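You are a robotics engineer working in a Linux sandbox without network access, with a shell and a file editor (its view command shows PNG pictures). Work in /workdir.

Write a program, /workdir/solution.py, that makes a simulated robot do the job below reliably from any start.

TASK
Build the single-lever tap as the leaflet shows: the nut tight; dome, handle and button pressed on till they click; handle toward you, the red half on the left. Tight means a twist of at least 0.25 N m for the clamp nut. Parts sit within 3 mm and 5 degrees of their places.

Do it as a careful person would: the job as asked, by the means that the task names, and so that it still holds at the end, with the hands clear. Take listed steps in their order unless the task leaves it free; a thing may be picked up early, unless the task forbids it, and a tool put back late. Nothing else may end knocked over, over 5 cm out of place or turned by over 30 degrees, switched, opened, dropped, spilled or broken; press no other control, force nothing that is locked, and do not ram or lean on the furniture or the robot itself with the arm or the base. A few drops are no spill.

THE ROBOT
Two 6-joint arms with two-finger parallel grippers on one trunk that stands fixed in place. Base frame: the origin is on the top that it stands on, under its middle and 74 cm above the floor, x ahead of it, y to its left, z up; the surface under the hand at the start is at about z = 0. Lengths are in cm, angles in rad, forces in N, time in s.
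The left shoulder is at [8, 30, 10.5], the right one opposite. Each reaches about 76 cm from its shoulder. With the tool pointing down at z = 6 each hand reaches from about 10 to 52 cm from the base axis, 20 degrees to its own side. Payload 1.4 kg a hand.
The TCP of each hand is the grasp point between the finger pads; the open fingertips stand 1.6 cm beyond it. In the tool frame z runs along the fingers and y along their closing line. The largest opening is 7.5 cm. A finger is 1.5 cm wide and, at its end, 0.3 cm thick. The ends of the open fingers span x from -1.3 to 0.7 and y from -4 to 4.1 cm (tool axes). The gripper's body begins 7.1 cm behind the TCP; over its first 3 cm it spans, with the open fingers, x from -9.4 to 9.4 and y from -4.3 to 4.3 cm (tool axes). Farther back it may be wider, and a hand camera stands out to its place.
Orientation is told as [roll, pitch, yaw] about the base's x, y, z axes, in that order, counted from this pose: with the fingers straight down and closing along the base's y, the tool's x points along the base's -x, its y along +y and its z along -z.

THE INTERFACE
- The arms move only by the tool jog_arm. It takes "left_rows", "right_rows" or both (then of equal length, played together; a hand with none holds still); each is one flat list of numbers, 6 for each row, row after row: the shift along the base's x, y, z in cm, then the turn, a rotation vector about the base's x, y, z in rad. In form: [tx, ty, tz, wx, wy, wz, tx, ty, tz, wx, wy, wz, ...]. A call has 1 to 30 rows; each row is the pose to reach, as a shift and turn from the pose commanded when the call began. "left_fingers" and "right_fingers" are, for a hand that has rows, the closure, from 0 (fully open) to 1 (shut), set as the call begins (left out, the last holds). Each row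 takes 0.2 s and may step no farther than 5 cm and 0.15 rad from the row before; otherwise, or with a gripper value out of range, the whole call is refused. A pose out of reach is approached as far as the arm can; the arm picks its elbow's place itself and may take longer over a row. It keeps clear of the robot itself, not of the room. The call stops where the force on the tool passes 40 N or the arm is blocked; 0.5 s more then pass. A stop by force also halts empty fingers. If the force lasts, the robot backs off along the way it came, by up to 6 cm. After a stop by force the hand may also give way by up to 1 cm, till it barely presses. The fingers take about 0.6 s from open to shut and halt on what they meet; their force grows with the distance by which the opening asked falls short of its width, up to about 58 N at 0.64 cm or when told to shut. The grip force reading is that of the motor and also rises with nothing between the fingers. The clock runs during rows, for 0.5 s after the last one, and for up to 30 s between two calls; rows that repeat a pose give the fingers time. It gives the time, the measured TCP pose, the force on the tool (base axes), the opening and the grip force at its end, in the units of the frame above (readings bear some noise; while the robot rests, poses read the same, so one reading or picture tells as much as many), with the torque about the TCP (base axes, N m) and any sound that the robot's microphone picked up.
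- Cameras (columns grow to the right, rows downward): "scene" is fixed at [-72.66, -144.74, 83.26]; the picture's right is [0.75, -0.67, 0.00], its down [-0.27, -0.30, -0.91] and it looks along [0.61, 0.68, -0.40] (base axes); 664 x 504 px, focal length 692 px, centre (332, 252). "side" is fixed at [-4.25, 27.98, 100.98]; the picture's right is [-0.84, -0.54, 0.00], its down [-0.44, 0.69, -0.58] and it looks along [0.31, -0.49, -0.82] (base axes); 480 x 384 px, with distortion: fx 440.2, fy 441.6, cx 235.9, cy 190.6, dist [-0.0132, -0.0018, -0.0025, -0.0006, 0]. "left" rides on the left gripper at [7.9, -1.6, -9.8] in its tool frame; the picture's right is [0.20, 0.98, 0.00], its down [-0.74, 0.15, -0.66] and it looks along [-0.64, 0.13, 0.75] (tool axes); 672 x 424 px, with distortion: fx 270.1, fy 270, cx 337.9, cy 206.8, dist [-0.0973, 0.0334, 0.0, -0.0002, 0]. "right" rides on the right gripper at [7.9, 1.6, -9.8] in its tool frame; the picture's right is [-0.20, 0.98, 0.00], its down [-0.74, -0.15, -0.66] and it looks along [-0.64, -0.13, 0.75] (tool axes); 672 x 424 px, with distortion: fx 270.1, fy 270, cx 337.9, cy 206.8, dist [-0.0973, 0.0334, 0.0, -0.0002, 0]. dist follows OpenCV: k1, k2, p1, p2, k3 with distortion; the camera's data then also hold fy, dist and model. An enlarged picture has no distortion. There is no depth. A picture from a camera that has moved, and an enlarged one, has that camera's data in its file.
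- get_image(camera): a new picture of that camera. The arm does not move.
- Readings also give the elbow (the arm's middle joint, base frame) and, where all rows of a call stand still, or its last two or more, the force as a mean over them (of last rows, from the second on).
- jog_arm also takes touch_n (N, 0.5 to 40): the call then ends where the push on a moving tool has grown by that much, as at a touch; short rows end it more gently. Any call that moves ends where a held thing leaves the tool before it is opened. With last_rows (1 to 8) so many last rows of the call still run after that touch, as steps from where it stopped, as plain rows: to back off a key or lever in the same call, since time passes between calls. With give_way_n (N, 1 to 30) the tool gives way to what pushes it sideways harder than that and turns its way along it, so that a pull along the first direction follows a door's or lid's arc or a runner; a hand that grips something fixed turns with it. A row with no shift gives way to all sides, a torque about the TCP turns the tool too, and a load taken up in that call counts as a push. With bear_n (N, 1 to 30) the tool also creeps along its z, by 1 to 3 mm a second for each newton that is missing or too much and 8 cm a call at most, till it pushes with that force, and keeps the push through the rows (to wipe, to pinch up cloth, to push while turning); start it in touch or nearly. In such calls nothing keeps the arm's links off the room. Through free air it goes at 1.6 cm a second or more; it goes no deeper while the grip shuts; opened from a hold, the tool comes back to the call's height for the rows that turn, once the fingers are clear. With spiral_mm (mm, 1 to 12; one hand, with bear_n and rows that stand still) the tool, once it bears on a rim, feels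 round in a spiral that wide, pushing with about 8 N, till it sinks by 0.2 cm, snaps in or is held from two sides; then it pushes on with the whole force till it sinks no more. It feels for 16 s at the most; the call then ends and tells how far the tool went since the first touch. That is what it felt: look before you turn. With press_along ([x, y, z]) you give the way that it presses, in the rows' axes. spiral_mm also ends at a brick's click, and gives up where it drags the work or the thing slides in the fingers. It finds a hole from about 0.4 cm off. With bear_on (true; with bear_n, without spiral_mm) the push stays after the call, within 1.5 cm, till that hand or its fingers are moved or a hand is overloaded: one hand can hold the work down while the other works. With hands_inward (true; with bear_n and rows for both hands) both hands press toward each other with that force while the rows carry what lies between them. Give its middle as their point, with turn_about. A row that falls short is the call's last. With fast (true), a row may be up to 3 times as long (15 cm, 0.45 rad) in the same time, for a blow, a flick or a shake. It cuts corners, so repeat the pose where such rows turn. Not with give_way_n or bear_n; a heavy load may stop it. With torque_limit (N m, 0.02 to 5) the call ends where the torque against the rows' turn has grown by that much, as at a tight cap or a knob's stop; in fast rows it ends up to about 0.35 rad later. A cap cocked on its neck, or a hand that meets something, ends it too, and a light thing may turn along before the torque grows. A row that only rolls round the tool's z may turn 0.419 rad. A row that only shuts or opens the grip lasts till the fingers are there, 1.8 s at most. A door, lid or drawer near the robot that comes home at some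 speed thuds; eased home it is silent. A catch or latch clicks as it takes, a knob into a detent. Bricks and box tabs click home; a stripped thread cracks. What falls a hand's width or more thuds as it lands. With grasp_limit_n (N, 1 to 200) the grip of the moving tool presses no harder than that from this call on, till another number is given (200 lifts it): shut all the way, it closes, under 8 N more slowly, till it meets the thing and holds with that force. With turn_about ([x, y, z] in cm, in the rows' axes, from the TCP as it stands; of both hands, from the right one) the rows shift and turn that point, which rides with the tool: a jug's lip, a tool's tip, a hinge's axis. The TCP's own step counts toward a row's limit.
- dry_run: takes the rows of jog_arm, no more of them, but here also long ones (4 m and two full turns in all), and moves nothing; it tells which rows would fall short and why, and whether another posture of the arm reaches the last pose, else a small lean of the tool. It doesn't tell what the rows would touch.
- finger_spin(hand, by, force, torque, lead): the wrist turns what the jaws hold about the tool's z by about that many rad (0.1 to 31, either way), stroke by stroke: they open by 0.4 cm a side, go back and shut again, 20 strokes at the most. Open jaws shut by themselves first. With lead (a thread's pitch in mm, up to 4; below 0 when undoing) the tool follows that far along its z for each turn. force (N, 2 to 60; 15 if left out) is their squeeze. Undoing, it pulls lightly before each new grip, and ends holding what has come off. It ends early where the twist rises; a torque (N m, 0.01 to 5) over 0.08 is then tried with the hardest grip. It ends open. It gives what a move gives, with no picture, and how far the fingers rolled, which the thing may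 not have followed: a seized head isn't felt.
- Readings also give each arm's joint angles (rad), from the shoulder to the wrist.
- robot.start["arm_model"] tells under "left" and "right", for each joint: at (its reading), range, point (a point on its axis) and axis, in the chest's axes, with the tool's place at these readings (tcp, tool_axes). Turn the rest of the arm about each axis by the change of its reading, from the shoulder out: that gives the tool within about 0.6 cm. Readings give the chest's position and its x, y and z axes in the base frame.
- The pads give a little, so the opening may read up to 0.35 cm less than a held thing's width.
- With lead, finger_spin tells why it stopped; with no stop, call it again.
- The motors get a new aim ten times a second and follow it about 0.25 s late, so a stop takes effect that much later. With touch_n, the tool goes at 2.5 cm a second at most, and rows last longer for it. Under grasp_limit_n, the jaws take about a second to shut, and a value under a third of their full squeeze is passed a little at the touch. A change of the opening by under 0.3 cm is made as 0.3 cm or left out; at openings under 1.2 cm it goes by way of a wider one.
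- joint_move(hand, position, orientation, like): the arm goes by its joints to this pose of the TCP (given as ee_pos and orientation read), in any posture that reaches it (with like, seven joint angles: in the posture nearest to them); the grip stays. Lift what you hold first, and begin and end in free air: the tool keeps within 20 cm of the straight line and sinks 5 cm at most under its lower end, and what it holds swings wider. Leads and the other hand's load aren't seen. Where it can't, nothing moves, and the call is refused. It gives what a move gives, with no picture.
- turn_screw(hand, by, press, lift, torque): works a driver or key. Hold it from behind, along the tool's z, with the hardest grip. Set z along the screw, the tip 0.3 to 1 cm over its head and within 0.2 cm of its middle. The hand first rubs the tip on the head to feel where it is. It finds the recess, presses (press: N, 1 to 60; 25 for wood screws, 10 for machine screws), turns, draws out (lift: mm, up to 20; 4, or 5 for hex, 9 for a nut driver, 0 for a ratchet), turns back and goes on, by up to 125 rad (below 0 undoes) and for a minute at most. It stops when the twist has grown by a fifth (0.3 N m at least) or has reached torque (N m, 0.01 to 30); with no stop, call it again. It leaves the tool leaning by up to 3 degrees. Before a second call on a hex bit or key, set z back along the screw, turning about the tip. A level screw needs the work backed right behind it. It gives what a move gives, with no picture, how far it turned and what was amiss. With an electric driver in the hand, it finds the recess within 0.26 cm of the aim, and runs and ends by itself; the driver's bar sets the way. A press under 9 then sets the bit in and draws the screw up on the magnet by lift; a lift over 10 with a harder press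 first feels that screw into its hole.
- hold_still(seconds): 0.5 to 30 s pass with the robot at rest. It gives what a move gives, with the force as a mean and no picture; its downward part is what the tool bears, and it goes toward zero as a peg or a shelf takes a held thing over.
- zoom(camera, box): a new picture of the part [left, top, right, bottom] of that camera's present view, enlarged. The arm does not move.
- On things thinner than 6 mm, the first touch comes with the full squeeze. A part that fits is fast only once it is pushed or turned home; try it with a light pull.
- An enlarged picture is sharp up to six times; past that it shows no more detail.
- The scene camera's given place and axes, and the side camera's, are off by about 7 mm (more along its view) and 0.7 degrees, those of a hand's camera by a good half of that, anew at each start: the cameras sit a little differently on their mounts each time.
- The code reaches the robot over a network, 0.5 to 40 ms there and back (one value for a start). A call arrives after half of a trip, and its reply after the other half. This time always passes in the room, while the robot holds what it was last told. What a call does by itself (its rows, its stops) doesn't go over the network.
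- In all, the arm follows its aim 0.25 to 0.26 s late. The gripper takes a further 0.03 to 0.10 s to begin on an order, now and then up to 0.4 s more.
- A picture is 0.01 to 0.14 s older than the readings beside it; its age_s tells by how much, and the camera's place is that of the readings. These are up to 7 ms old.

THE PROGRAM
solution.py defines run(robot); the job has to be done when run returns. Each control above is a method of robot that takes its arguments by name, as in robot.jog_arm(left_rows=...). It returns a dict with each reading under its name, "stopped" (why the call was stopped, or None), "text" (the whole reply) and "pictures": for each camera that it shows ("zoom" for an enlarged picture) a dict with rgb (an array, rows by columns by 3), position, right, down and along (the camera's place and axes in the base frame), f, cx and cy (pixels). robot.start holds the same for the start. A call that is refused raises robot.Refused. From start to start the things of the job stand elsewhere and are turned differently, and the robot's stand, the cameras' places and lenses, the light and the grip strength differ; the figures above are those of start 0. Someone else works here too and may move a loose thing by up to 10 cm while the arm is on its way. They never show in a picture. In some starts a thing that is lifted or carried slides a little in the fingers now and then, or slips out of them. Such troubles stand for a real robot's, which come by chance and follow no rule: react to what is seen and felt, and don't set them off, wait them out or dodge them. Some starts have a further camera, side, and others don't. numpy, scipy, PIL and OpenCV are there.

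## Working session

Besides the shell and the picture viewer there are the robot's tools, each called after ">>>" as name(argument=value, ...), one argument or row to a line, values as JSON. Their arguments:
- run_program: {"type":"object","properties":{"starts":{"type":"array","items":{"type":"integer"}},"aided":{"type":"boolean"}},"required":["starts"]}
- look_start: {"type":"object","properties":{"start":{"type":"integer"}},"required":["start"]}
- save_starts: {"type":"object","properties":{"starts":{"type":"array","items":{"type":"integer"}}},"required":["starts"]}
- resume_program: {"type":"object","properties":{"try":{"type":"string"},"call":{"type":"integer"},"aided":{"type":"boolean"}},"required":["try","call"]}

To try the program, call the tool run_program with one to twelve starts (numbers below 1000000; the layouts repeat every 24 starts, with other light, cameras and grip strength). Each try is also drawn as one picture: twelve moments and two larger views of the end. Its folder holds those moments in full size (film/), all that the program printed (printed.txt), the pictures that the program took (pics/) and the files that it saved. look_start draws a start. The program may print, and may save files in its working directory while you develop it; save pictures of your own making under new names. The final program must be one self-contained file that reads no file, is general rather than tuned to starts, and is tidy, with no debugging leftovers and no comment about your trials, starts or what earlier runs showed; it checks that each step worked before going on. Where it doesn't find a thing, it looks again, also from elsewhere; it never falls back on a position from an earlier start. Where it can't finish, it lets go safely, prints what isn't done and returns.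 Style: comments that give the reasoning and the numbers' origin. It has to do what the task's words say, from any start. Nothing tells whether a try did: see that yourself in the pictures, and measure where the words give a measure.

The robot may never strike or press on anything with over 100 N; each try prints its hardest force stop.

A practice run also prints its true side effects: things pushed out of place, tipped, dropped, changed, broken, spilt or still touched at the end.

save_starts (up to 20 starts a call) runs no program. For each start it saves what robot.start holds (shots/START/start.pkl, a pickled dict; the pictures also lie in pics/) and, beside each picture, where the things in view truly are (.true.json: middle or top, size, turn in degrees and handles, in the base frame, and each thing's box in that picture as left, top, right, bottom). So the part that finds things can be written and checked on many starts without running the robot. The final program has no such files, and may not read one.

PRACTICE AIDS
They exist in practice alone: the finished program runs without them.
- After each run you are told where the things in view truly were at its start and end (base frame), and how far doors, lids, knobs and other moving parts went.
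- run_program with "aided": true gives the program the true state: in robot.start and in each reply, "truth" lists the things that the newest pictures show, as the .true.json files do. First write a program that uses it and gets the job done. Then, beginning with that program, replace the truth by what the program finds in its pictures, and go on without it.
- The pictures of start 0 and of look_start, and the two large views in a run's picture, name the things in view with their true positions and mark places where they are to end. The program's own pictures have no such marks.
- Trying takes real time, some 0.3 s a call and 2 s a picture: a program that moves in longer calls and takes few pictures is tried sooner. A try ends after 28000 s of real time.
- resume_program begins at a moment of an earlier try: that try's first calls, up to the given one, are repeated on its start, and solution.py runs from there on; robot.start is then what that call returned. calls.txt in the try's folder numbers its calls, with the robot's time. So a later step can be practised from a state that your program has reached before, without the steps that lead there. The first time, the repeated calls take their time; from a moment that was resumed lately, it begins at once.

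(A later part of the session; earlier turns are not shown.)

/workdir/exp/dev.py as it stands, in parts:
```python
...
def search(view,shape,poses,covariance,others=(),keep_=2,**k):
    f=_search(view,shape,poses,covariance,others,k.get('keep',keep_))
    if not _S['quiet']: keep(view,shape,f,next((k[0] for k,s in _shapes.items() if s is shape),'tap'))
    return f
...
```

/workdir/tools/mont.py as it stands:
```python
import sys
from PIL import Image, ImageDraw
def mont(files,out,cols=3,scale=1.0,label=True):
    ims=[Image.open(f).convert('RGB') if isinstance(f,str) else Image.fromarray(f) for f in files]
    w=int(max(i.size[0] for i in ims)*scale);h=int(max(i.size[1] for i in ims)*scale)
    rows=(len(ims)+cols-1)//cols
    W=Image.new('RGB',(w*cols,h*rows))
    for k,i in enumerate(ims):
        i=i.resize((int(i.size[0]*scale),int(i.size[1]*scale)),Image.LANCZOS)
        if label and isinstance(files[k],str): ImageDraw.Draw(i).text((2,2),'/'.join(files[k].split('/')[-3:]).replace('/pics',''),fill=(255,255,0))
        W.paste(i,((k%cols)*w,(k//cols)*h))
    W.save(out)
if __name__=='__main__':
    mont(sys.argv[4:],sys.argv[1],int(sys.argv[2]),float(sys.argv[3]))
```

>>> run_program(
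  starts=[12,13,14,15,16,17,18,19,20,21,22,23],
)

```text
start 12: the program ran to its end; ended at 17 s after 30 calls; force stops 0; side effects: none; picture: runs/016_start12/film.png
truly, at the start (base frame, cm): base ring middle [38.6, 9.8, 0.6], turned 22.0 degrees; glide ring middle [56.9, 45.9, 1.8], turned -54.0 degrees; tap spout middle [33.5, 27.9, 2.2], turned 151.0 degrees; glide ring middle [49.6, 40.5, 1.8], turned -54.0 degrees; tap cartridge middle [46.7, 11.5, 3.0], turned -134.0 degrees; clamp nut middle [22.8, -1.8, 1.3], turned -147.0 degrees; dome cover middle [9.9, -7.2, 1.8], turned -45.0 degrees; tap handle middle [16.4, 15.4, 1.7], turned -69.0 degrees; red and blue button middle [11.6, 3.0, 0.5], turned 157.0 degrees; ribbed board middle [53.2, 43.2, 0.8], turned -144.0 degrees; peg board middle [62.6, 35.7, 2.9], turned -135.0 degrees; single-lever tap leaflet middle [64.1, 5.6, 13.3], turned -135.0 degrees
truly, at the end (base frame, cm): base ring middle [38.6, 9.8, 0.6], turned 22.0 degrees; glide ring middle [56.9, 45.9, 1.8], turned -54.0 degrees; tap spout middle [33.5, 27.9, 2.2], turned 151.0 degrees; glide ring middle [49.6, 40.5, 1.8], turned -54.0 degrees; tap cartridge middle [46.7, 11.5, 3.0], turned -134.0 degrees; clamp nut middle [22.8, -1.8, 1.3], turned -147.0 degrees; dome cover middle [9.9, -7.2, 1.8], turned -45.0 degrees; tap handle middle [16.4, 15.4, 1.7], turned -69.0 degrees; red and blue button middle [11.6, 3.0, 0.5], turned 157.0 degrees; ribbed board middle [53.2, 43.2, 0.8], turned -144.0 degrees

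start 13: the program ran to its end; ended at 18 s after 30 calls; force stops 0; side effects: none; picture: runs/016_start13/film.png
truly, at the start (base frame, cm): base ring middle [25.7, 3.9, 0.6], turned -47.0 degrees; glide ring middle [30.3, 33.1, 1.8], turned 17.0 degrees; tap spout middle [48.9, 32.2, 3.2], turned -137.0 degrees; glide ring middle [33.0, 24.5, 1.8], turned 17.0 degrees; tap cartridge middle [22.8, -5.7, 3.0], turned -179.0 degrees; clamp nut middle [32.5, -22.0, 1.3], turned -135.0 degrees; dome cover middle [23.9, -13.0, 1.8], turned 47.0 degrees; tap handle middle [43.1, -20.5, 1.7], turned -4.0 degrees; red and blue button middle [34.5, -33.3, 0.5], turned -24.0 degrees; peg board middle [44.4, 28.0, 2.9], turned -87.0 degrees; ribbed board middle [31.6, 28.8, 0.8], turned -73.0 degrees; single-lever tap leaflet middle [61.1, -15.9, 13.3], turned -98.0 degrees
truly, at the end (base frame, cm): base ring middle [25.7, 3.9, 0.6], turned -47.0 degrees; glide ring middle [30.3, 33.1, 1.8], turned 17.0 degrees; tap spout middle [48.9, 32.2, 3.2], turned -137.0 degrees; glide ring middle [33.0, 24.5, 1.8], turned 17.0 degrees; tap cartridge middle [22.8, -5.7, 3.0], turned -179.0 degrees; clamp nut middle [32.5, -22.0, 1.3], turned -135.0 degrees; dome cover middle [23.9, -13.0, 1.8], turned 47.0 degrees; tap handle middle [43.1, -20.5, 1.7], turned -4.0 degrees; red and blue button middle [34.5, -33.3, 0.5], turned -24.0 degrees; ribbed board middle [31.6, 28.8, 0.8], turned -73.0 degrees; peg board middle [44.4, 28.0, 2.9], turned -87.0 degrees

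start 14: the program ran to its end; ended at 16 s after 24 calls; force stops 0; side effects: none; picture: runs/016_start14/film.png
truly, at the start (base frame, cm): base ring middle [20.5, -16.8, 0.6], turned 155.0 degrees; glide ring middle [14.6, 18.8, 1.8], turned -31.0 degrees; tap spout middle [40.6, 25.7, 2.6], turned -132.0 degrees; glide ring middle [10.0, 11.0, 1.8], turned -31.0 degrees; tap cartridge middle [24.1, -37.1, 3.0], turned 39.0 degrees; clamp nut middle [45.6, -14.6, 1.3], turned 21.0 degrees; dome cover middle [37.9, -28.2, 1.8], turned 165.0 degrees; tap handle middle [54.0, -38.6, 1.7], turned 100.0 degrees; red and blue button middle [43.6, -45.4, 0.5], turned 15.0 degrees; peg board middle [39.5, 22.3, 2.9], turned -60.0 degrees; single-lever tap leaflet middle [61.4, -8.5, 13.3], turned -91.0 degrees; ribbed board middle [12.3, 14.9, 0.8], turned -121.0 degrees
truly, at the end (base frame, cm): base ring middle [20.5, -16.8, 0.6], turned 155.0 degrees; glide ring middle [14.6, 18.8, 1.8], turned -31.0 degrees; tap spout middle [40.6, 25.7, 2.6], turned -132.0 degrees; glide ring middle [10.0, 11.0, 1.8], turned -31.0 degrees; tap cartridge middle [24.1, -37.1, 3.0], turned 39.0 degrees; clamp nut middle [45.6, -14.6, 1.3], turned 21.0 degrees; dome cover middle [37.9, -28.2, 1.8], turned 165.0 degrees; tap handle middle [54.0, -38.6, 1.7], turned 100.0 degrees; red and blue button middle [43.6, -45.4, 0.5], turned 15.0 degrees; ribbed board middle [12.3, 14.9, 0.8], turned -121.0 degrees; peg board middle [39.5, 22.3, 2.9], turned -60.0 degrees

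start 15: the program ran to its end; ended at 25 s after 35 calls; force stops 0; side effects: none; picture: runs/016_start15/film.png
truly, at the start (base frame, cm): base ring middle [29.9, -1.9, 0.6], turned 94.0 degrees; glide ring middle [15.5, 13.4, 1.8], turned 12.0 degrees; tap spout middle [46.7, 30.6, 2.5], turned 93.0 degrees; glide ring middle [17.3, 4.6, 1.8], turned 12.0 degrees; tap cartridge middle [26.0, -22.3, 3.0], turned -49.0 degrees; clamp nut middle [51.4, -16.3, 1.3], turned 8.0 degrees; dome cover middle [34.6, -27.2, 1.8], turned -119.0 degrees; tap handle middle [16.1, -38.5, 1.7], turned -23.0 degrees; red and blue button middle [19.0, -55.3, 0.5], turned -176.0 degrees; peg board middle [41.3, 19.8, 2.9], turned -98.0 degrees; single-lever tap leaflet middle [66.2, -18.7, 13.3], turned -91.0 degrees; ribbed board middle [16.4, 9.0, 0.8], turned -78.0 degrees
truly, at the end (base frame, cm): base ring middle [29.9, -1.9, 0.6], turned 94.0 degrees; glide ring middle [15.5, 13.4, 1.8], turned 12.0 degrees; tap spout middle [46.7, 30.6, 2.5], turned 93.0 degrees; glide ring middle [17.3, 4.6, 1.8], turned 12.0 degrees; tap cartridge middle [26.0, -22.3, 3.0], turned -49.0 degrees; clamp nut middle [51.4, -16.3, 1.3], turned 8.0 degrees; dome cover middle [34.6, -27.2, 1.8], turned -119.0 degrees; tap handle middle [16.1, -38.5, 1.7], turned -23.0 degrees; red and blue button middle [19.0, -55.3, 0.5], turned -176.0 degrees; peg board middle [41.3, 19.8, 2.9], turned -98.0 degrees; ribbed board middle [16.4, 9.0, 0.8], turned -78.0 degrees

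start 16: the program ran to its end; ended at 17 s after 29 calls; force stops 0; side effects: none; picture: runs/016_start16/film.png
truly, at the start (base frame, cm): base ring middle [25.8, -9.5, 0.6], turned 8.0 degrees; glide ring middle [14.7, 18.2, 1.8], turned 33.0 degrees; tap spout middle [42.4, 39.0, 2.8], turned -88.0 degrees; glide ring middle [19.5, 10.6, 1.8], turned 33.0 degrees; tap cartridge middle [55.3, -33.8, 3.0], turned 113.0 degrees; clamp nut middle [28.2, -18.2, 1.3], turned 127.0 degrees; dome cover middle [24.5, -33.0, 1.8], turned -174.0 degrees; tap handle middle [42.0, -24.3, 1.7], turned 95.0 degrees; red and blue button middle [24.0, -40.0, 0.5], turned 69.0 degrees; peg board middle [40.6, 30.4, 2.9], turned -88.0 degrees; ribbed board middle [17.1, 14.4, 0.8], turned -57.0 degrees; single-lever tap leaflet middle [59.1, 4.5, 13.3], turned -97.0 degrees
truly, at the end (base frame, cm): base ring middle [25.8, -9.5, 0.6], turned 8.0 degrees; glide ring middle [14.7, 18.2, 1.8], turned 33.0 degrees; tap spout middle [42.4, 39.0, 2.8], turned -88.0 degrees; glide ring middle [19.5, 10.6, 1.8], turned 33.0 degrees; tap cartridge middle [55.3, -33.8, 3.0], turned 113.0 degrees; clamp nut middle [28.2, -18.2, 1.3], turned 127.0 degrees; dome cover middle [24.5, -33.0, 1.8], turned -174.0 degrees; tap handle middle [42.0, -24.3, 1.7], turned 95.0 degrees; red and blue button middle [24.0, -40.0, 0.5], turned 69.0 degrees; ribbed board middle [17.1, 14.4, 0.8], turned -57.0 degrees; peg board middle [40.6, 30.4, 2.9], turned -88.0 degrees

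start 17: the program ran to its end; ended at 51 s after 48 calls; force stops 0; side effects: none; picture: runs/016_start17/film.png
truly, at the start (base frame, cm): base ring middle [51.2, 24.4, 0.6], turned -110.0 degrees; glide ring middle [49.2, 45.7, 1.8], turned -43.0 degrees; tap spout middle [29.3, 28.2, 2.6], turned -70.0 degrees; glide ring middle [43.1, 39.1, 1.8], turned -43.0 degrees; tap cartridge middle [28.4, 8.8, 3.0], turned -135.0 degrees; clamp nut middle [-4.9, 16.0, 1.3], turned 157.0 degrees; dome cover middle [8.4, -10.8, 1.8], turned 177.0 degrees; tap handle middle [38.8, 11.1, 1.7], turned -156.0 degrees; red and blue button middle [13.2, -4.9, 0.5], turned -178.0 degrees; ribbed board middle [46.2, 42.4, 0.8], turned -133.0 degrees; peg board middle [62.6, 35.7, 2.9], turned -135.0 degrees; single-lever tap leaflet middle [50.9, -3.1, 13.3], turned -130.0 degrees
truly, at the end (base frame, cm): base ring middle [51.2, 24.4, 0.6], turned -110.0 degrees; glide ring middle [49.2, 45.7, 1.8], turned -43.0 degrees; tap spout middle [29.3, 28.2, 2.6], turned -70.0 degrees; glide ring middle [43.1, 39.1, 1.8], turned -43.0 degrees; tap cartridge middle [28.4, 8.8, 3.0], turned -135.0 degrees; clamp nut middle [-4.9, 16.0, 1.3], turned 157.0 degrees; dome cover middle [8.4, -10.8, 1.8], turned 177.0 degrees; tap handle middle [38.8, 11.1, 1.7], turned -156.0 degrees; red and blue button middle [13.2, -4.9, 0.5], turned -178.0 degrees; ribbed board middle [46.2, 42.4, 0.8], turned -133.0 degrees; single-lever tap leaflet middle [50.9, -3.1, 13.3], turned -130.0 degrees

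start 18: the program ran to its end; ended at 27 s after 39 calls; force stops 0; side effects: none; picture: runs/016_start18/film.png
truly, at the start (base frame, cm): base ring middle [43.5, -16.3, 0.6], turned -155.0 degrees; glide ring middle [71.4, 8.9, 1.8], turned -81.0 degrees; tap spout middle [42.8, 5.3, 2.6], turned -66.0 degrees; glide ring middle [62.6, 7.5, 1.8], turned -81.0 degrees; tap cartridge middle [29.5, -5.0, 3.0], turned -20.0 degrees; clamp nut middle [33.9, -17.8, 1.3], turned 102.0 degrees; dome cover middle [23.7, 5.5, 1.8], turned -140.0 degrees; tap handle middle [22.9, -18.3, 1.7], turned 158.0 degrees; red and blue button middle [18.2, 16.0, 0.5], turned -83.0 degrees; single-lever tap leaflet middle [46.1, -36.1, 13.3], turned 180.0 degrees; ribbed board middle [67.0, 8.2, 0.8], turned -171.0 degrees; peg board middle [74.5, -14.0, 2.9], turned -180.0 degrees
truly, at the end (base frame, cm): base ring middle [43.5, -16.3, 0.6], turned -155.0 degrees; glide ring middle [71.4, 8.9, 1.8], turned -81.0 degrees; tap spout middle [42.8, 5.3, 2.6], turned -66.0 degrees; glide ring middle [62.6, 7.5, 1.8], turned -81.0 degrees; tap cartridge middle [29.5, -5.0, 3.0], turned -20.0 degrees; clamp nut middle [33.9, -17.8, 1.3], turned 102.0 degrees; dome cover middle [23.7, 5.5, 1.8], turned -140.0 degrees; tap handle middle [22.9, -18.3, 1.7], turned 158.0 degrees; red and blue button middle [18.2, 16.0, 0.5], turned -83.0 degrees; single-lever tap leaflet middle [46.1, -36.1, 13.3], turned 180.0 degrees

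start 19: the program ran to its end; ended at 20 s after 33 calls; force stops 0; side effects: none; picture: runs/016_start19/film.png
truly, at the start (base frame, cm): base ring middle [26.4, 27.2, 0.6], turned 165.0 degrees; glide ring middle [28.7, 49.3, 1.8], turned -35.0 degrees; tap spout middle [17.9, 12.3, 2.6], turned -52.0 degrees; glide ring middle [23.5, 41.9, 1.8], turned -35.0 degrees; tap cartridge middle [20.5, -2.5, 3.0], turned 179.0 degrees; clamp nut middle [44.8, -5.6, 1.3], turned -108.0 degrees; dome cover middle [56.0, -16.6, 1.8], turned -126.0 degrees; tap handle middle [44.9, 16.4, 1.7], turned 177.0 degrees; red and blue button middle [29.9, -5.5, 0.5], turned 91.0 degrees; peg board middle [44.0, 44.5, 2.9], turned -90.0 degrees; ribbed board middle [26.1, 45.6, 0.8], turned -125.0 degrees; single-lever tap leaflet middle [64.0, 14.2, 13.3], turned -91.0 degrees
truly, at the end (base frame, cm): base ring middle [26.4, 27.2, 0.6], turned 165.0 degrees; glide ring middle [28.7, 49.3, 1.8], turned -35.0 degrees; tap spout middle [17.9, 12.3, 2.6], turned -52.0 degrees; glide ring middle [23.5, 41.9, 1.8], turned -35.0 degrees; tap cartridge middle [20.5, -2.5, 3.0], turned 179.0 degrees; clamp nut middle [44.8, -5.6, 1.3], turned -108.0 degrees; dome cover middle [56.0, -16.6, 1.8], turned -126.0 degrees; tap handle middle [44.9, 16.4, 1.7], turned 177.0 degrees; red and blue button middle [29.9, -5.5, 0.5], turned 91.0 degrees; ribbed board middle [26.1, 45.6, 0.8], turned -125.0 degrees; peg board middle [44.0, 44.5, 2.9], turned -90.0 degrees

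start 20: the program ran to its end; ended at 52 s after 51 calls; force stops 0; side effects: none; picture: runs/016_start20/film.png
truly, at the start (base frame, cm): base ring middle [24.3, 27.9, 0.6], turned 141.0 degrees; glide ring middle [45.3, 50.4, 1.8], turned -41.0 degrees; tap spout middle [60.3, 34.5, 5.8], turned 163.0 degrees; glide ring middle [39.5, 43.5, 1.8], turned -41.0 degrees; tap cartridge middle [19.5, -0.1, 3.0], turned 35.0 degrees; clamp nut middle [19.7, 20.1, 1.3], turned 139.0 degrees; dome cover middle [4.4, 10.3, 1.8], turned 47.0 degrees; tap handle middle [30.7, 2.0, 1.7], turned 0.0 degrees; red and blue button middle [25.2, 8.7, 0.5], turned 155.0 degrees; ribbed board middle [42.4, 46.9, 0.8], turned -131.0 degrees; peg board middle [60.0, 33.4, 2.9], turned -107.0 degrees; single-lever tap leaflet middle [55.3, -0.2, 13.3], turned -135.0 degrees
truly, at the end (base frame, cm): base ring middle [24.3, 27.9, 0.6], turned 141.0 degrees; glide ring middle [45.3, 50.4, 1.8], turned -41.0 degrees; tap spout middle [60.3, 34.5, 5.8], turned 163.0 degrees; glide ring middle [39.5, 43.5, 1.8], turned -41.0 degrees; tap cartridge middle [19.5, -0.1, 3.0], turned 35.0 degrees; clamp nut middle [19.7, 20.1, 1.3], turned 139.0 degrees; dome cover middle [4.4, 10.3, 1.8], turned 47.0 degrees; tap handle middle [30.7, 2.0, 1.7], turned 0.0 degrees; red and blue button middle [25.2, 8.7, 0.5], turned 155.0 degrees; single-lever tap leaflet middle [55.3, -0.2, 13.3], turned -135.0 degrees

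start 21: the program ran to its end; ended at 34 s after 45 calls; force stops 0; side effects: none; picture: runs/016_start21/film.png
truly, at the start (base frame, cm): base ring middle [25.0, 11.7, 0.6], turned 87.0 degrees; glide ring middle [21.7, 36.4, 1.8], turned -9.0 degrees; tap spout middle [46.6, 7.9, 2.6], turned -18.0 degrees; glide ring middle [20.2, 27.5, 1.8], turned -9.0 degrees; tap cartridge middle [28.0, 19.2, 3.0], turned -83.0 degrees; clamp nut middle [54.8, -26.0, 1.3], turned 172.0 degrees; dome cover middle [41.3, -20.5, 1.8], turned 167.0 degrees; tap handle middle [52.3, 27.2, 1.7], turned -179.0 degrees; red and blue button middle [22.4, 18.6, 0.5], turned -16.0 degrees; peg board middle [44.0, 44.5, 2.9], turned -90.0 degrees; ribbed board middle [21.0, 32.0, 0.8], turned -99.0 degrees; single-lever tap leaflet middle [65.9, 14.5, 13.3], turned -90.0 degrees
truly, at the end (base frame, cm): base ring middle [25.0, 11.7, 0.6], turned 87.0 degrees; glide ring middle [21.7, 36.4, 1.8], turned -9.0 degrees; tap spout middle [46.6, 7.9, 2.6], turned -18.0 degrees; glide ring middle [20.2, 27.5, 1.8], turned -9.0 degrees; tap cartridge middle [28.0, 19.2, 3.0], turned -83.0 degrees; clamp nut middle [54.8, -26.0, 1.3], turned 172.0 degrees; dome cover middle [41.3, -20.5, 1.8], turned 167.0 degrees; tap handle middle [52.3, 27.2, 1.7], turned -179.0 degrees; red and blue button middle [22.4, 18.6, 0.5], turned -16.0 degrees; ribbed board middle [21.0, 32.0, 0.8], turned -99.0 degrees; peg board middle [44.0, 44.5, 2.9], turned -90.0 degrees

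start 22: the program ran to its end; ended at 18 s after 26 calls; force stops 0; side effects: none; picture: runs/016_start22/film.png
truly, at the start (base frame, cm): base ring middle [45.0, 33.3, 0.6], turned 26.0 degrees; glide ring middle [39.0, 45.8, 1.8], turned -62.0 degrees; tap spout middle [65.1, 39.2, 3.2], turned -145.0 degrees; glide ring middle [31.0, 41.6, 1.8], turned -62.0 degrees; tap cartridge middle [7.2, -11.0, 3.0], turned 104.0 degrees; clamp nut middle [19.3, 23.2, 1.3], turned 143.0 degrees; dome cover middle [17.4, 10.0, 1.8], turned 166.0 degrees; tap handle middle [29.1, 10.8, 1.7], turned -138.0 degrees; red and blue button middle [12.1, -8.6, 0.5], turned -133.0 degrees; ribbed board middle [35.0, 43.7, 0.8], turned -152.0 degrees; peg board middle [62.9, 45.3, 2.9], turned -153.0 degrees; single-lever tap leaflet middle [50.5, 1.5, 13.3], turned -130.0 degrees
truly, at the end (base frame, cm): base ring middle [45.0, 33.3, 0.6], turned 26.0 degrees; glide ring middle [39.0, 45.8, 1.8], turned -62.0 degrees; tap spout middle [65.1, 39.2, 3.2], turned -145.0 degrees; glide ring middle [31.0, 41.6, 1.8], turned -62.0 degrees; tap cartridge middle [7.2, -11.0, 3.0], turned 104.0 degrees; clamp nut middle [19.3, 23.2, 1.3], turned 143.0 degrees; dome cover middle [17.4, 10.0, 1.8], turned 166.0 degrees; tap handle middle [29.1, 10.8, 1.7], turned -138.0 degrees; red and blue button middle [12.1, -8.6, 0.5], turned -133.0 degrees; ribbed board middle [35.0, 43.7, 0.8], turned -152.0 degrees; single-lever tap leaflet middle [50.5, 1.5, 13.3], turned -130.0 degrees

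start 23: the program ran to its end; ended at 14 s after 24 calls; force stops 0; side effects: none; picture: runs/016_start23/film.png
truly, at the start (base frame, cm): base ring middle [27.2, -9.1, 0.6], turned 55.0 degrees; glide ring middle [18.7, 26.1, 1.8], turned 37.0 degrees; tap spout middle [43.3, 27.3, 3.3], turned 6.0 degrees; glide ring middle [24.2, 19.0, 1.8], turned 37.0 degrees; tap cartridge middle [38.8, -27.1, 3.0], turned -70.0 degrees; clamp nut middle [46.2, -21.9, 1.3], turned 71.0 degrees; dome cover middle [29.7, -22.5, 1.8], turned 137.0 degrees; tap handle middle [51.5, -36.9, 1.7], turned -3.0 degrees; red and blue button middle [51.8, -15.3, 0.5], turned 8.0 degrees; peg board middle [46.1, 20.9, 2.9], turned -92.0 degrees; ribbed board middle [21.4, 22.6, 0.8], turned -53.0 degrees; single-lever tap leaflet middle [65.6, -4.0, 13.3], turned -87.0 degrees
truly, at the end (base frame, cm): base ring middle [27.2, -9.1, 0.6], turned 55.0 degrees; glide ring middle [18.7, 26.1, 1.8], turned 37.0 degrees; tap spout middle [43.3, 27.3, 3.3], turned 6.0 degrees; glide ring middle [24.2, 19.0, 1.8], turned 37.0 degrees; tap cartridge middle [38.8, -27.1, 3.0], turned -70.0 degrees; clamp nut middle [46.2, -21.9, 1.3], turned 71.0 degrees; dome cover middle [29.7, -22.5, 1.8], turned 137.0 degrees; tap handle middle [51.5, -36.9, 1.7], turned -3.0 degrees; red and blue button middle [51.8, -15.3, 0.5], turned 8.0 degrees; ribbed board middle [21.4, 22.6, 0.8], turned -53.0 degrees; peg board middle [46.1, 20.9, 2.9], turned -92.0 degrees
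```

```bash
cd /workdir && for s in $(seq 12 23); do echo "== $s scans $(grep -c SCAN runs/016_start$s/out.txt)"; grep -E "RESULT|FAILED|TEXT" runs/016_start$s/out.txt; done
cat > tools/exq.py <<'EOF'
import re,sys,glob,collections
R=collections.defaultdict(lambda:([],[]))
for f in glob.glob(f'/workdir/runs/{sys.argv[1]}_start*/out.txt'):
    for l in open(f):
        m=re.search(r'fit (.*) score.*EX q (\S+) range (\d+) off (\S+) yaw (\S+) o(\d+)',l)
        if m:
            k,q,r,off,yaw,o=m.groups(); bad=float(off)>4 or (k in('spout','handle','peg board','cartridge','button','leaflet') and abs(float(yaw))>15)
            R[k][bad].append((float(q),f.split('start')[1].split('/')[0]+':'+o))
for k,(g,b) in R.items():
    g.sort(); b.sort(reverse=True); print(k,'GOOD',len(g),g[:3],'med',g[len(g)//2][0] if g else 0,'BAD',len(b),b[:4])
EOF
python tools/exq.py 016
```

```text
== 12 scans 4
[30 16s] RESULT cpu 7 tap [35.61 19.46  2.37] walls [(-43, 49)] base  0.7/68 glide 1.0/144 spout 1.4/-19 cartr 0.6/1 nut 0.6/-124 dome 0.8/135 handl 0.9/1 butto 0.8/1 peg b 0.8/1 ribbe 1.0/-179 leafl 0.6/0 glide 1.0/145
== 13 scans 4
[30 18s] RESULT cpu 8 tap [36.22 -5.77  3.13] walls [(-1, 73), (5, 74)] base  0.6/135 glide 0.2/70 spout 0.5/-5 cartr 0.8/-2 nut 1.0/-135 dome 0.9/46 handl 0.9/1 butto 1.2/-1 peg b 0.4/179 ribbe 0.2/179 leafl 1.0/-1 glide 0.4/73
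== 14 scans 4
[24 16s] RESULT cpu 6 tap [ 32.19 -10.47   3.13] walls [(0, 67), (10, 67)] base  0.1/-68 glide 0.4/120 spout 0.5/89 cartr 0.1/1 nut 0.4/71 dome 0.1/-75 handl 0.2/-0 butto 0.1/-0 peg b 0.3/1 ribbe 0.5/180 leafl 0.7/1 glide 0.5/121
== 15 scans 7
[35 25s] RESULT cpu 9 tap [ 35.42 -15.47   3.13] walls [(0, 73)] base  0.6/-5 glide 1.4/76 spout 1.3/-87 cartr 1.6/-2 nut 1.7/82 dome 1.8/-151 handl 1.9/-1 butto 2.3/-1 peg b 1.0/3 ribbe 1.4/179 leafl 6.8/-14 glide 1.4/80
== 16 scans 4
[29 16s] RESULT cpu 7 tap [37.05 -4.89  3.18] walls [(-4, 65)] base  0.6/84 glide 0.7/55 spout 1.0/3 cartr 1.9/24 nut 0.6/-32 dome 1.4/-96 handl 1.2/1 butto 0.2/2 peg b 0.5/2 ribbe 0.6/-178 leafl 14.7/3 glide 0.7/58
== 17 scans 16
[48 51s] FAILED can't find the nut
[48 51s] RESULT cpu 15 tap [37.51 19.58  2.37] walls [(-42, 50)] base  1.1/-159 glide 1.1/133 spout 2.8/4 cartr 1.3/1 dome 0.7/-88 handl 1.4/0 butto 0.8/-1 peg b 1.0/-179 ribbe 1.0/-180 leafl 16.7/-13 glide 1.1/133
== 18 scans 8
[39 26s] RESULT cpu 10 tap [43.59 -7.34  1.56] walls [(-88, 43), (-64, 63)] base  1.2/-116 glide 2.8/169 spout 1.5/-6 cartr 0.8/-1 nut 1.1/-12 dome 0.8/-129 handl 1.2/-1 butto 0.8/-1 peg b 3.3/-3 ribbe 2.7/177 leafl 5.6/-1 glide 2.4/170
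== 19 scans 5
[33 20s] RESULT cpu 9 tap [37.21 14.2   2.43] walls [(-2, 70)] base  0.5/-75 glide 1.1/126 spout 1.7/151 cartr 0.4/-1 nut 1.5/-166 dome 0.9/-143 handl 0.4/-2 butto 1.2/1 peg b 1.1/-1 ribbe 0.9/178 leafl 1.2/-1 glide 0.8/125
== 20 scans 15
[51 52s] RESULT cpu 17 tap [35.19 20.18  2.38] walls [(34, 99), (49, 98)] base  1.4/-52 glide 2.0/128 spout 12.8/110 cartr 1.7/-0 nut 1.3/-61 dome 1.2/42 handl 1.1/2 butto 1.1/1 peg b 1.8/-179 ribbe 2.0/-178 leafl 22.5/91 glide 1.9/129
== 21 scans 9
[45 33s] RESULT cpu 14 tap [38.04 14.67  2.76] walls [(-20, 78), (3, 74)] base  39.5/1 glide 1.0/98 spout 30.9/114 cartr 1.2/1 nut 2.6/-85 dome 2.5/-83 handl 25.2/2 butto 0.9/2 peg b 1.0/0 ribbe 0.8/-180 leafl 5.5/-0 glide 0.8/97
== 22 scans 4
[26 16s] RESULT cpu 8 tap [33.95 22.39  2.34] walls [(-45, 43)] base  1.6/65 glide 1.7/153 spout 2.0/3 cartr 0.1/-2 nut 1.2/-52 dome 0.9/-79 handl 1.2/-2 butto 0.4/-2 peg b 2.0/-1 ribbe 1.6/179 leafl 1.7/-1 glide 1.6/152
== 23 scans 3
[24 12s] RESULT cpu 6 tap [37.12 -4.91  3.18] walls [(1, 74)] base  0.1/33 glide 1.7/53 spout 2.9/156 cartr 1.3/2 nut 1.1/20 dome 0.6/-48 handl 45.2/-11 butto 0.5/-2 peg b 0.9/-3 ribbe 1.1/-179 leafl 1.6/1 glide 1.2/56
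peg board GOOD 13 [(0.73, '23:1'), (0.78, '16:2'), (0.82, '14:1')] med 0.84 BAD 10 [(1.0, '17:16'), (0.86, '13:3'), (0.84, '22:12'), (0.83, '13:2')]
ribbed board GOOD 17 [(0.54, '20:3'), (0.6, '13:4'), (0.6, '13:5')] med 0.71 BAD 1 [(0.58, '22:4')]
spout GOOD 9 [(0.43, '23:4'), (0.53, '16:5'), (0.6, '22:18')] med 0.71 BAD 25 [(0.85, '14:3'), (0.75, '19:21'), (0.74, '12:5'), (0.71, '15:3')]
glide ring GOOD 26 [(0.74, '23:18'), (0.77, '23:19'), (0.78, '13:8')] med 0.88 BAD 1 [(0.38, '13:10')]
handle GOOD 11 [(0.44, '17:9'), (0.69, '13:15'), (0.75, '17:8')] med 0.87 BAD 27 [(0.59, '23:6'), (0.57, '23:5'), (0.55, '21:21'), (0.53, '18:7')]
tap GOOD 13 [(0.48, '15:10'), (0.54, '21:1'), (0.56, '19:1')] med 0.87 BAD 0 []
base ring GOOD 11 [(0.72, '12:10'), (0.75, '14:16'), (0.79, '16:12')] med 0.83 BAD 9 [(0.5, '21:13'), (0.5, '16:13'), (0.49, '19:11'), (0.48, '13:21')]
cartridge GOOD 11 [(0.8, '22:20'), (0.83, '12:12'), (0.83, '17:7')] med 0.87 BAD 2 [(0.91, '16:15'), (0.91, '16:14')]
nut GOOD 11 [(0.83, '13:14'), (0.84, '16:8'), (0.86, '18:13')] med 0.9 BAD 0 []
dome GOOD 13 [(0.65, '22:15'), (0.71, '13:23'), (0.73, '17:21')] med 0.78 BAD 10 [(0.55, '18:14'), (0.44, '18:20'), (0.41, '20:8'), (0.4, '22:16')]
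leaflet GOOD 8 [(0.57, '17:20'), (0.68, '18:27'), (0.75, '19:2')] med 0.8 BAD 7 [(0.97, '20:18'), (0.72, '18:28'), (0.7, '17:19'), (0.62, '16:1')]
button GOOD 12 [(0.92, '21:23'), (0.95, '16:9'), (0.95, '22:21')] med 0.98 BAD 0 []
```

```bash
cd /workdir && cat > tools/ov.py <<'EOF'
import sys,glob; sys.path.insert(0,'/workdir/tools')
from mont import mont
run=sys.argv[1]; fs=[]
for a in sys.argv[4:]:
    s,o=a.split(':'); fs+=glob.glob(f'/workdir/runs/{run}_start{s}/o{int(o):03d}_*.jpg')
mont(fs,'/tmp/m.png',int(sys.argv[2]),float(sys.argv[3]))
EOF
grep -h "fit leaflet" runs/016_start{15,16,17,18,20,21}/out.txt; python tools/ov.py 016 3 0.9 20:18 18:28 17:19 16:1 19:1 21:1 17:16 13:3 16:15 19:21 23:4 23:6
```

```text
[35 25s]    fit leaflet score 0.51 n 170 surprise 0 [ 0.35  0.    0.02 -0.02 -0.04 -0.58] EX q 0.51 range 56 off 6.8 yaw -14 o27
[4 6s]    fit leaflet score 0.63 n 92 surprise 3 [-0.5  -2.96  0.69 -1.19 -0.6  -0.03] EX q 0.62 range 50 off 13.3 yaw 2 o1
[26 20s]    fit leaflet score 0.70 n 168 surprise 1 [ 0.94  0.19  0.07  0.2  -0.02 -0.21] EX q 0.70 range 67 off 16.5 yaw -13 o19
[27 20s]    fit leaflet score 0.58 n 233 surprise 2 [-0.45 -0.48  0.46 -0.08 -0.41  0.07] EX q 0.57 range 56 off 1.5 yaw -0 o20
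[35 22s]    fit leaflet score 1.00 n 55 surprise 2 [-1.89  0.02 -0.02  0.03  0.04 -0.03] EX q 0.68 range 48 off 0.9 yaw -1 o27
[36 22s]    fit leaflet score 0.85 n 68 surprise 0 [ 0.21 -0.01  0.   -0.01 -0.01 -0.01] EX q 0.72 range 43 off 5.6 yaw -1 o28
[24 19s]    fit leaflet score 0.98 n 90 surprise 1 [ 0.29 -0.83  0.01 -0.03 -0.    6.53] EX q 0.97 range 51 off 12.0 yaw 2 o18
[35 31s]    fit leaflet score 0.52 n 90 surprise 0 [ 0.27 -0.14 -0.09 -0.04  0.08  0.69] EX q 0.51 range 39 off 22.0 yaw 92 o25
[13 6s]    fit leaflet score 0.62 n 160 surprise 10 [-2.27  4.51 -2.66  0.21  3.71 -1.11] EX q 0.58 range 59 off 8.3 yaw 1 o10
```

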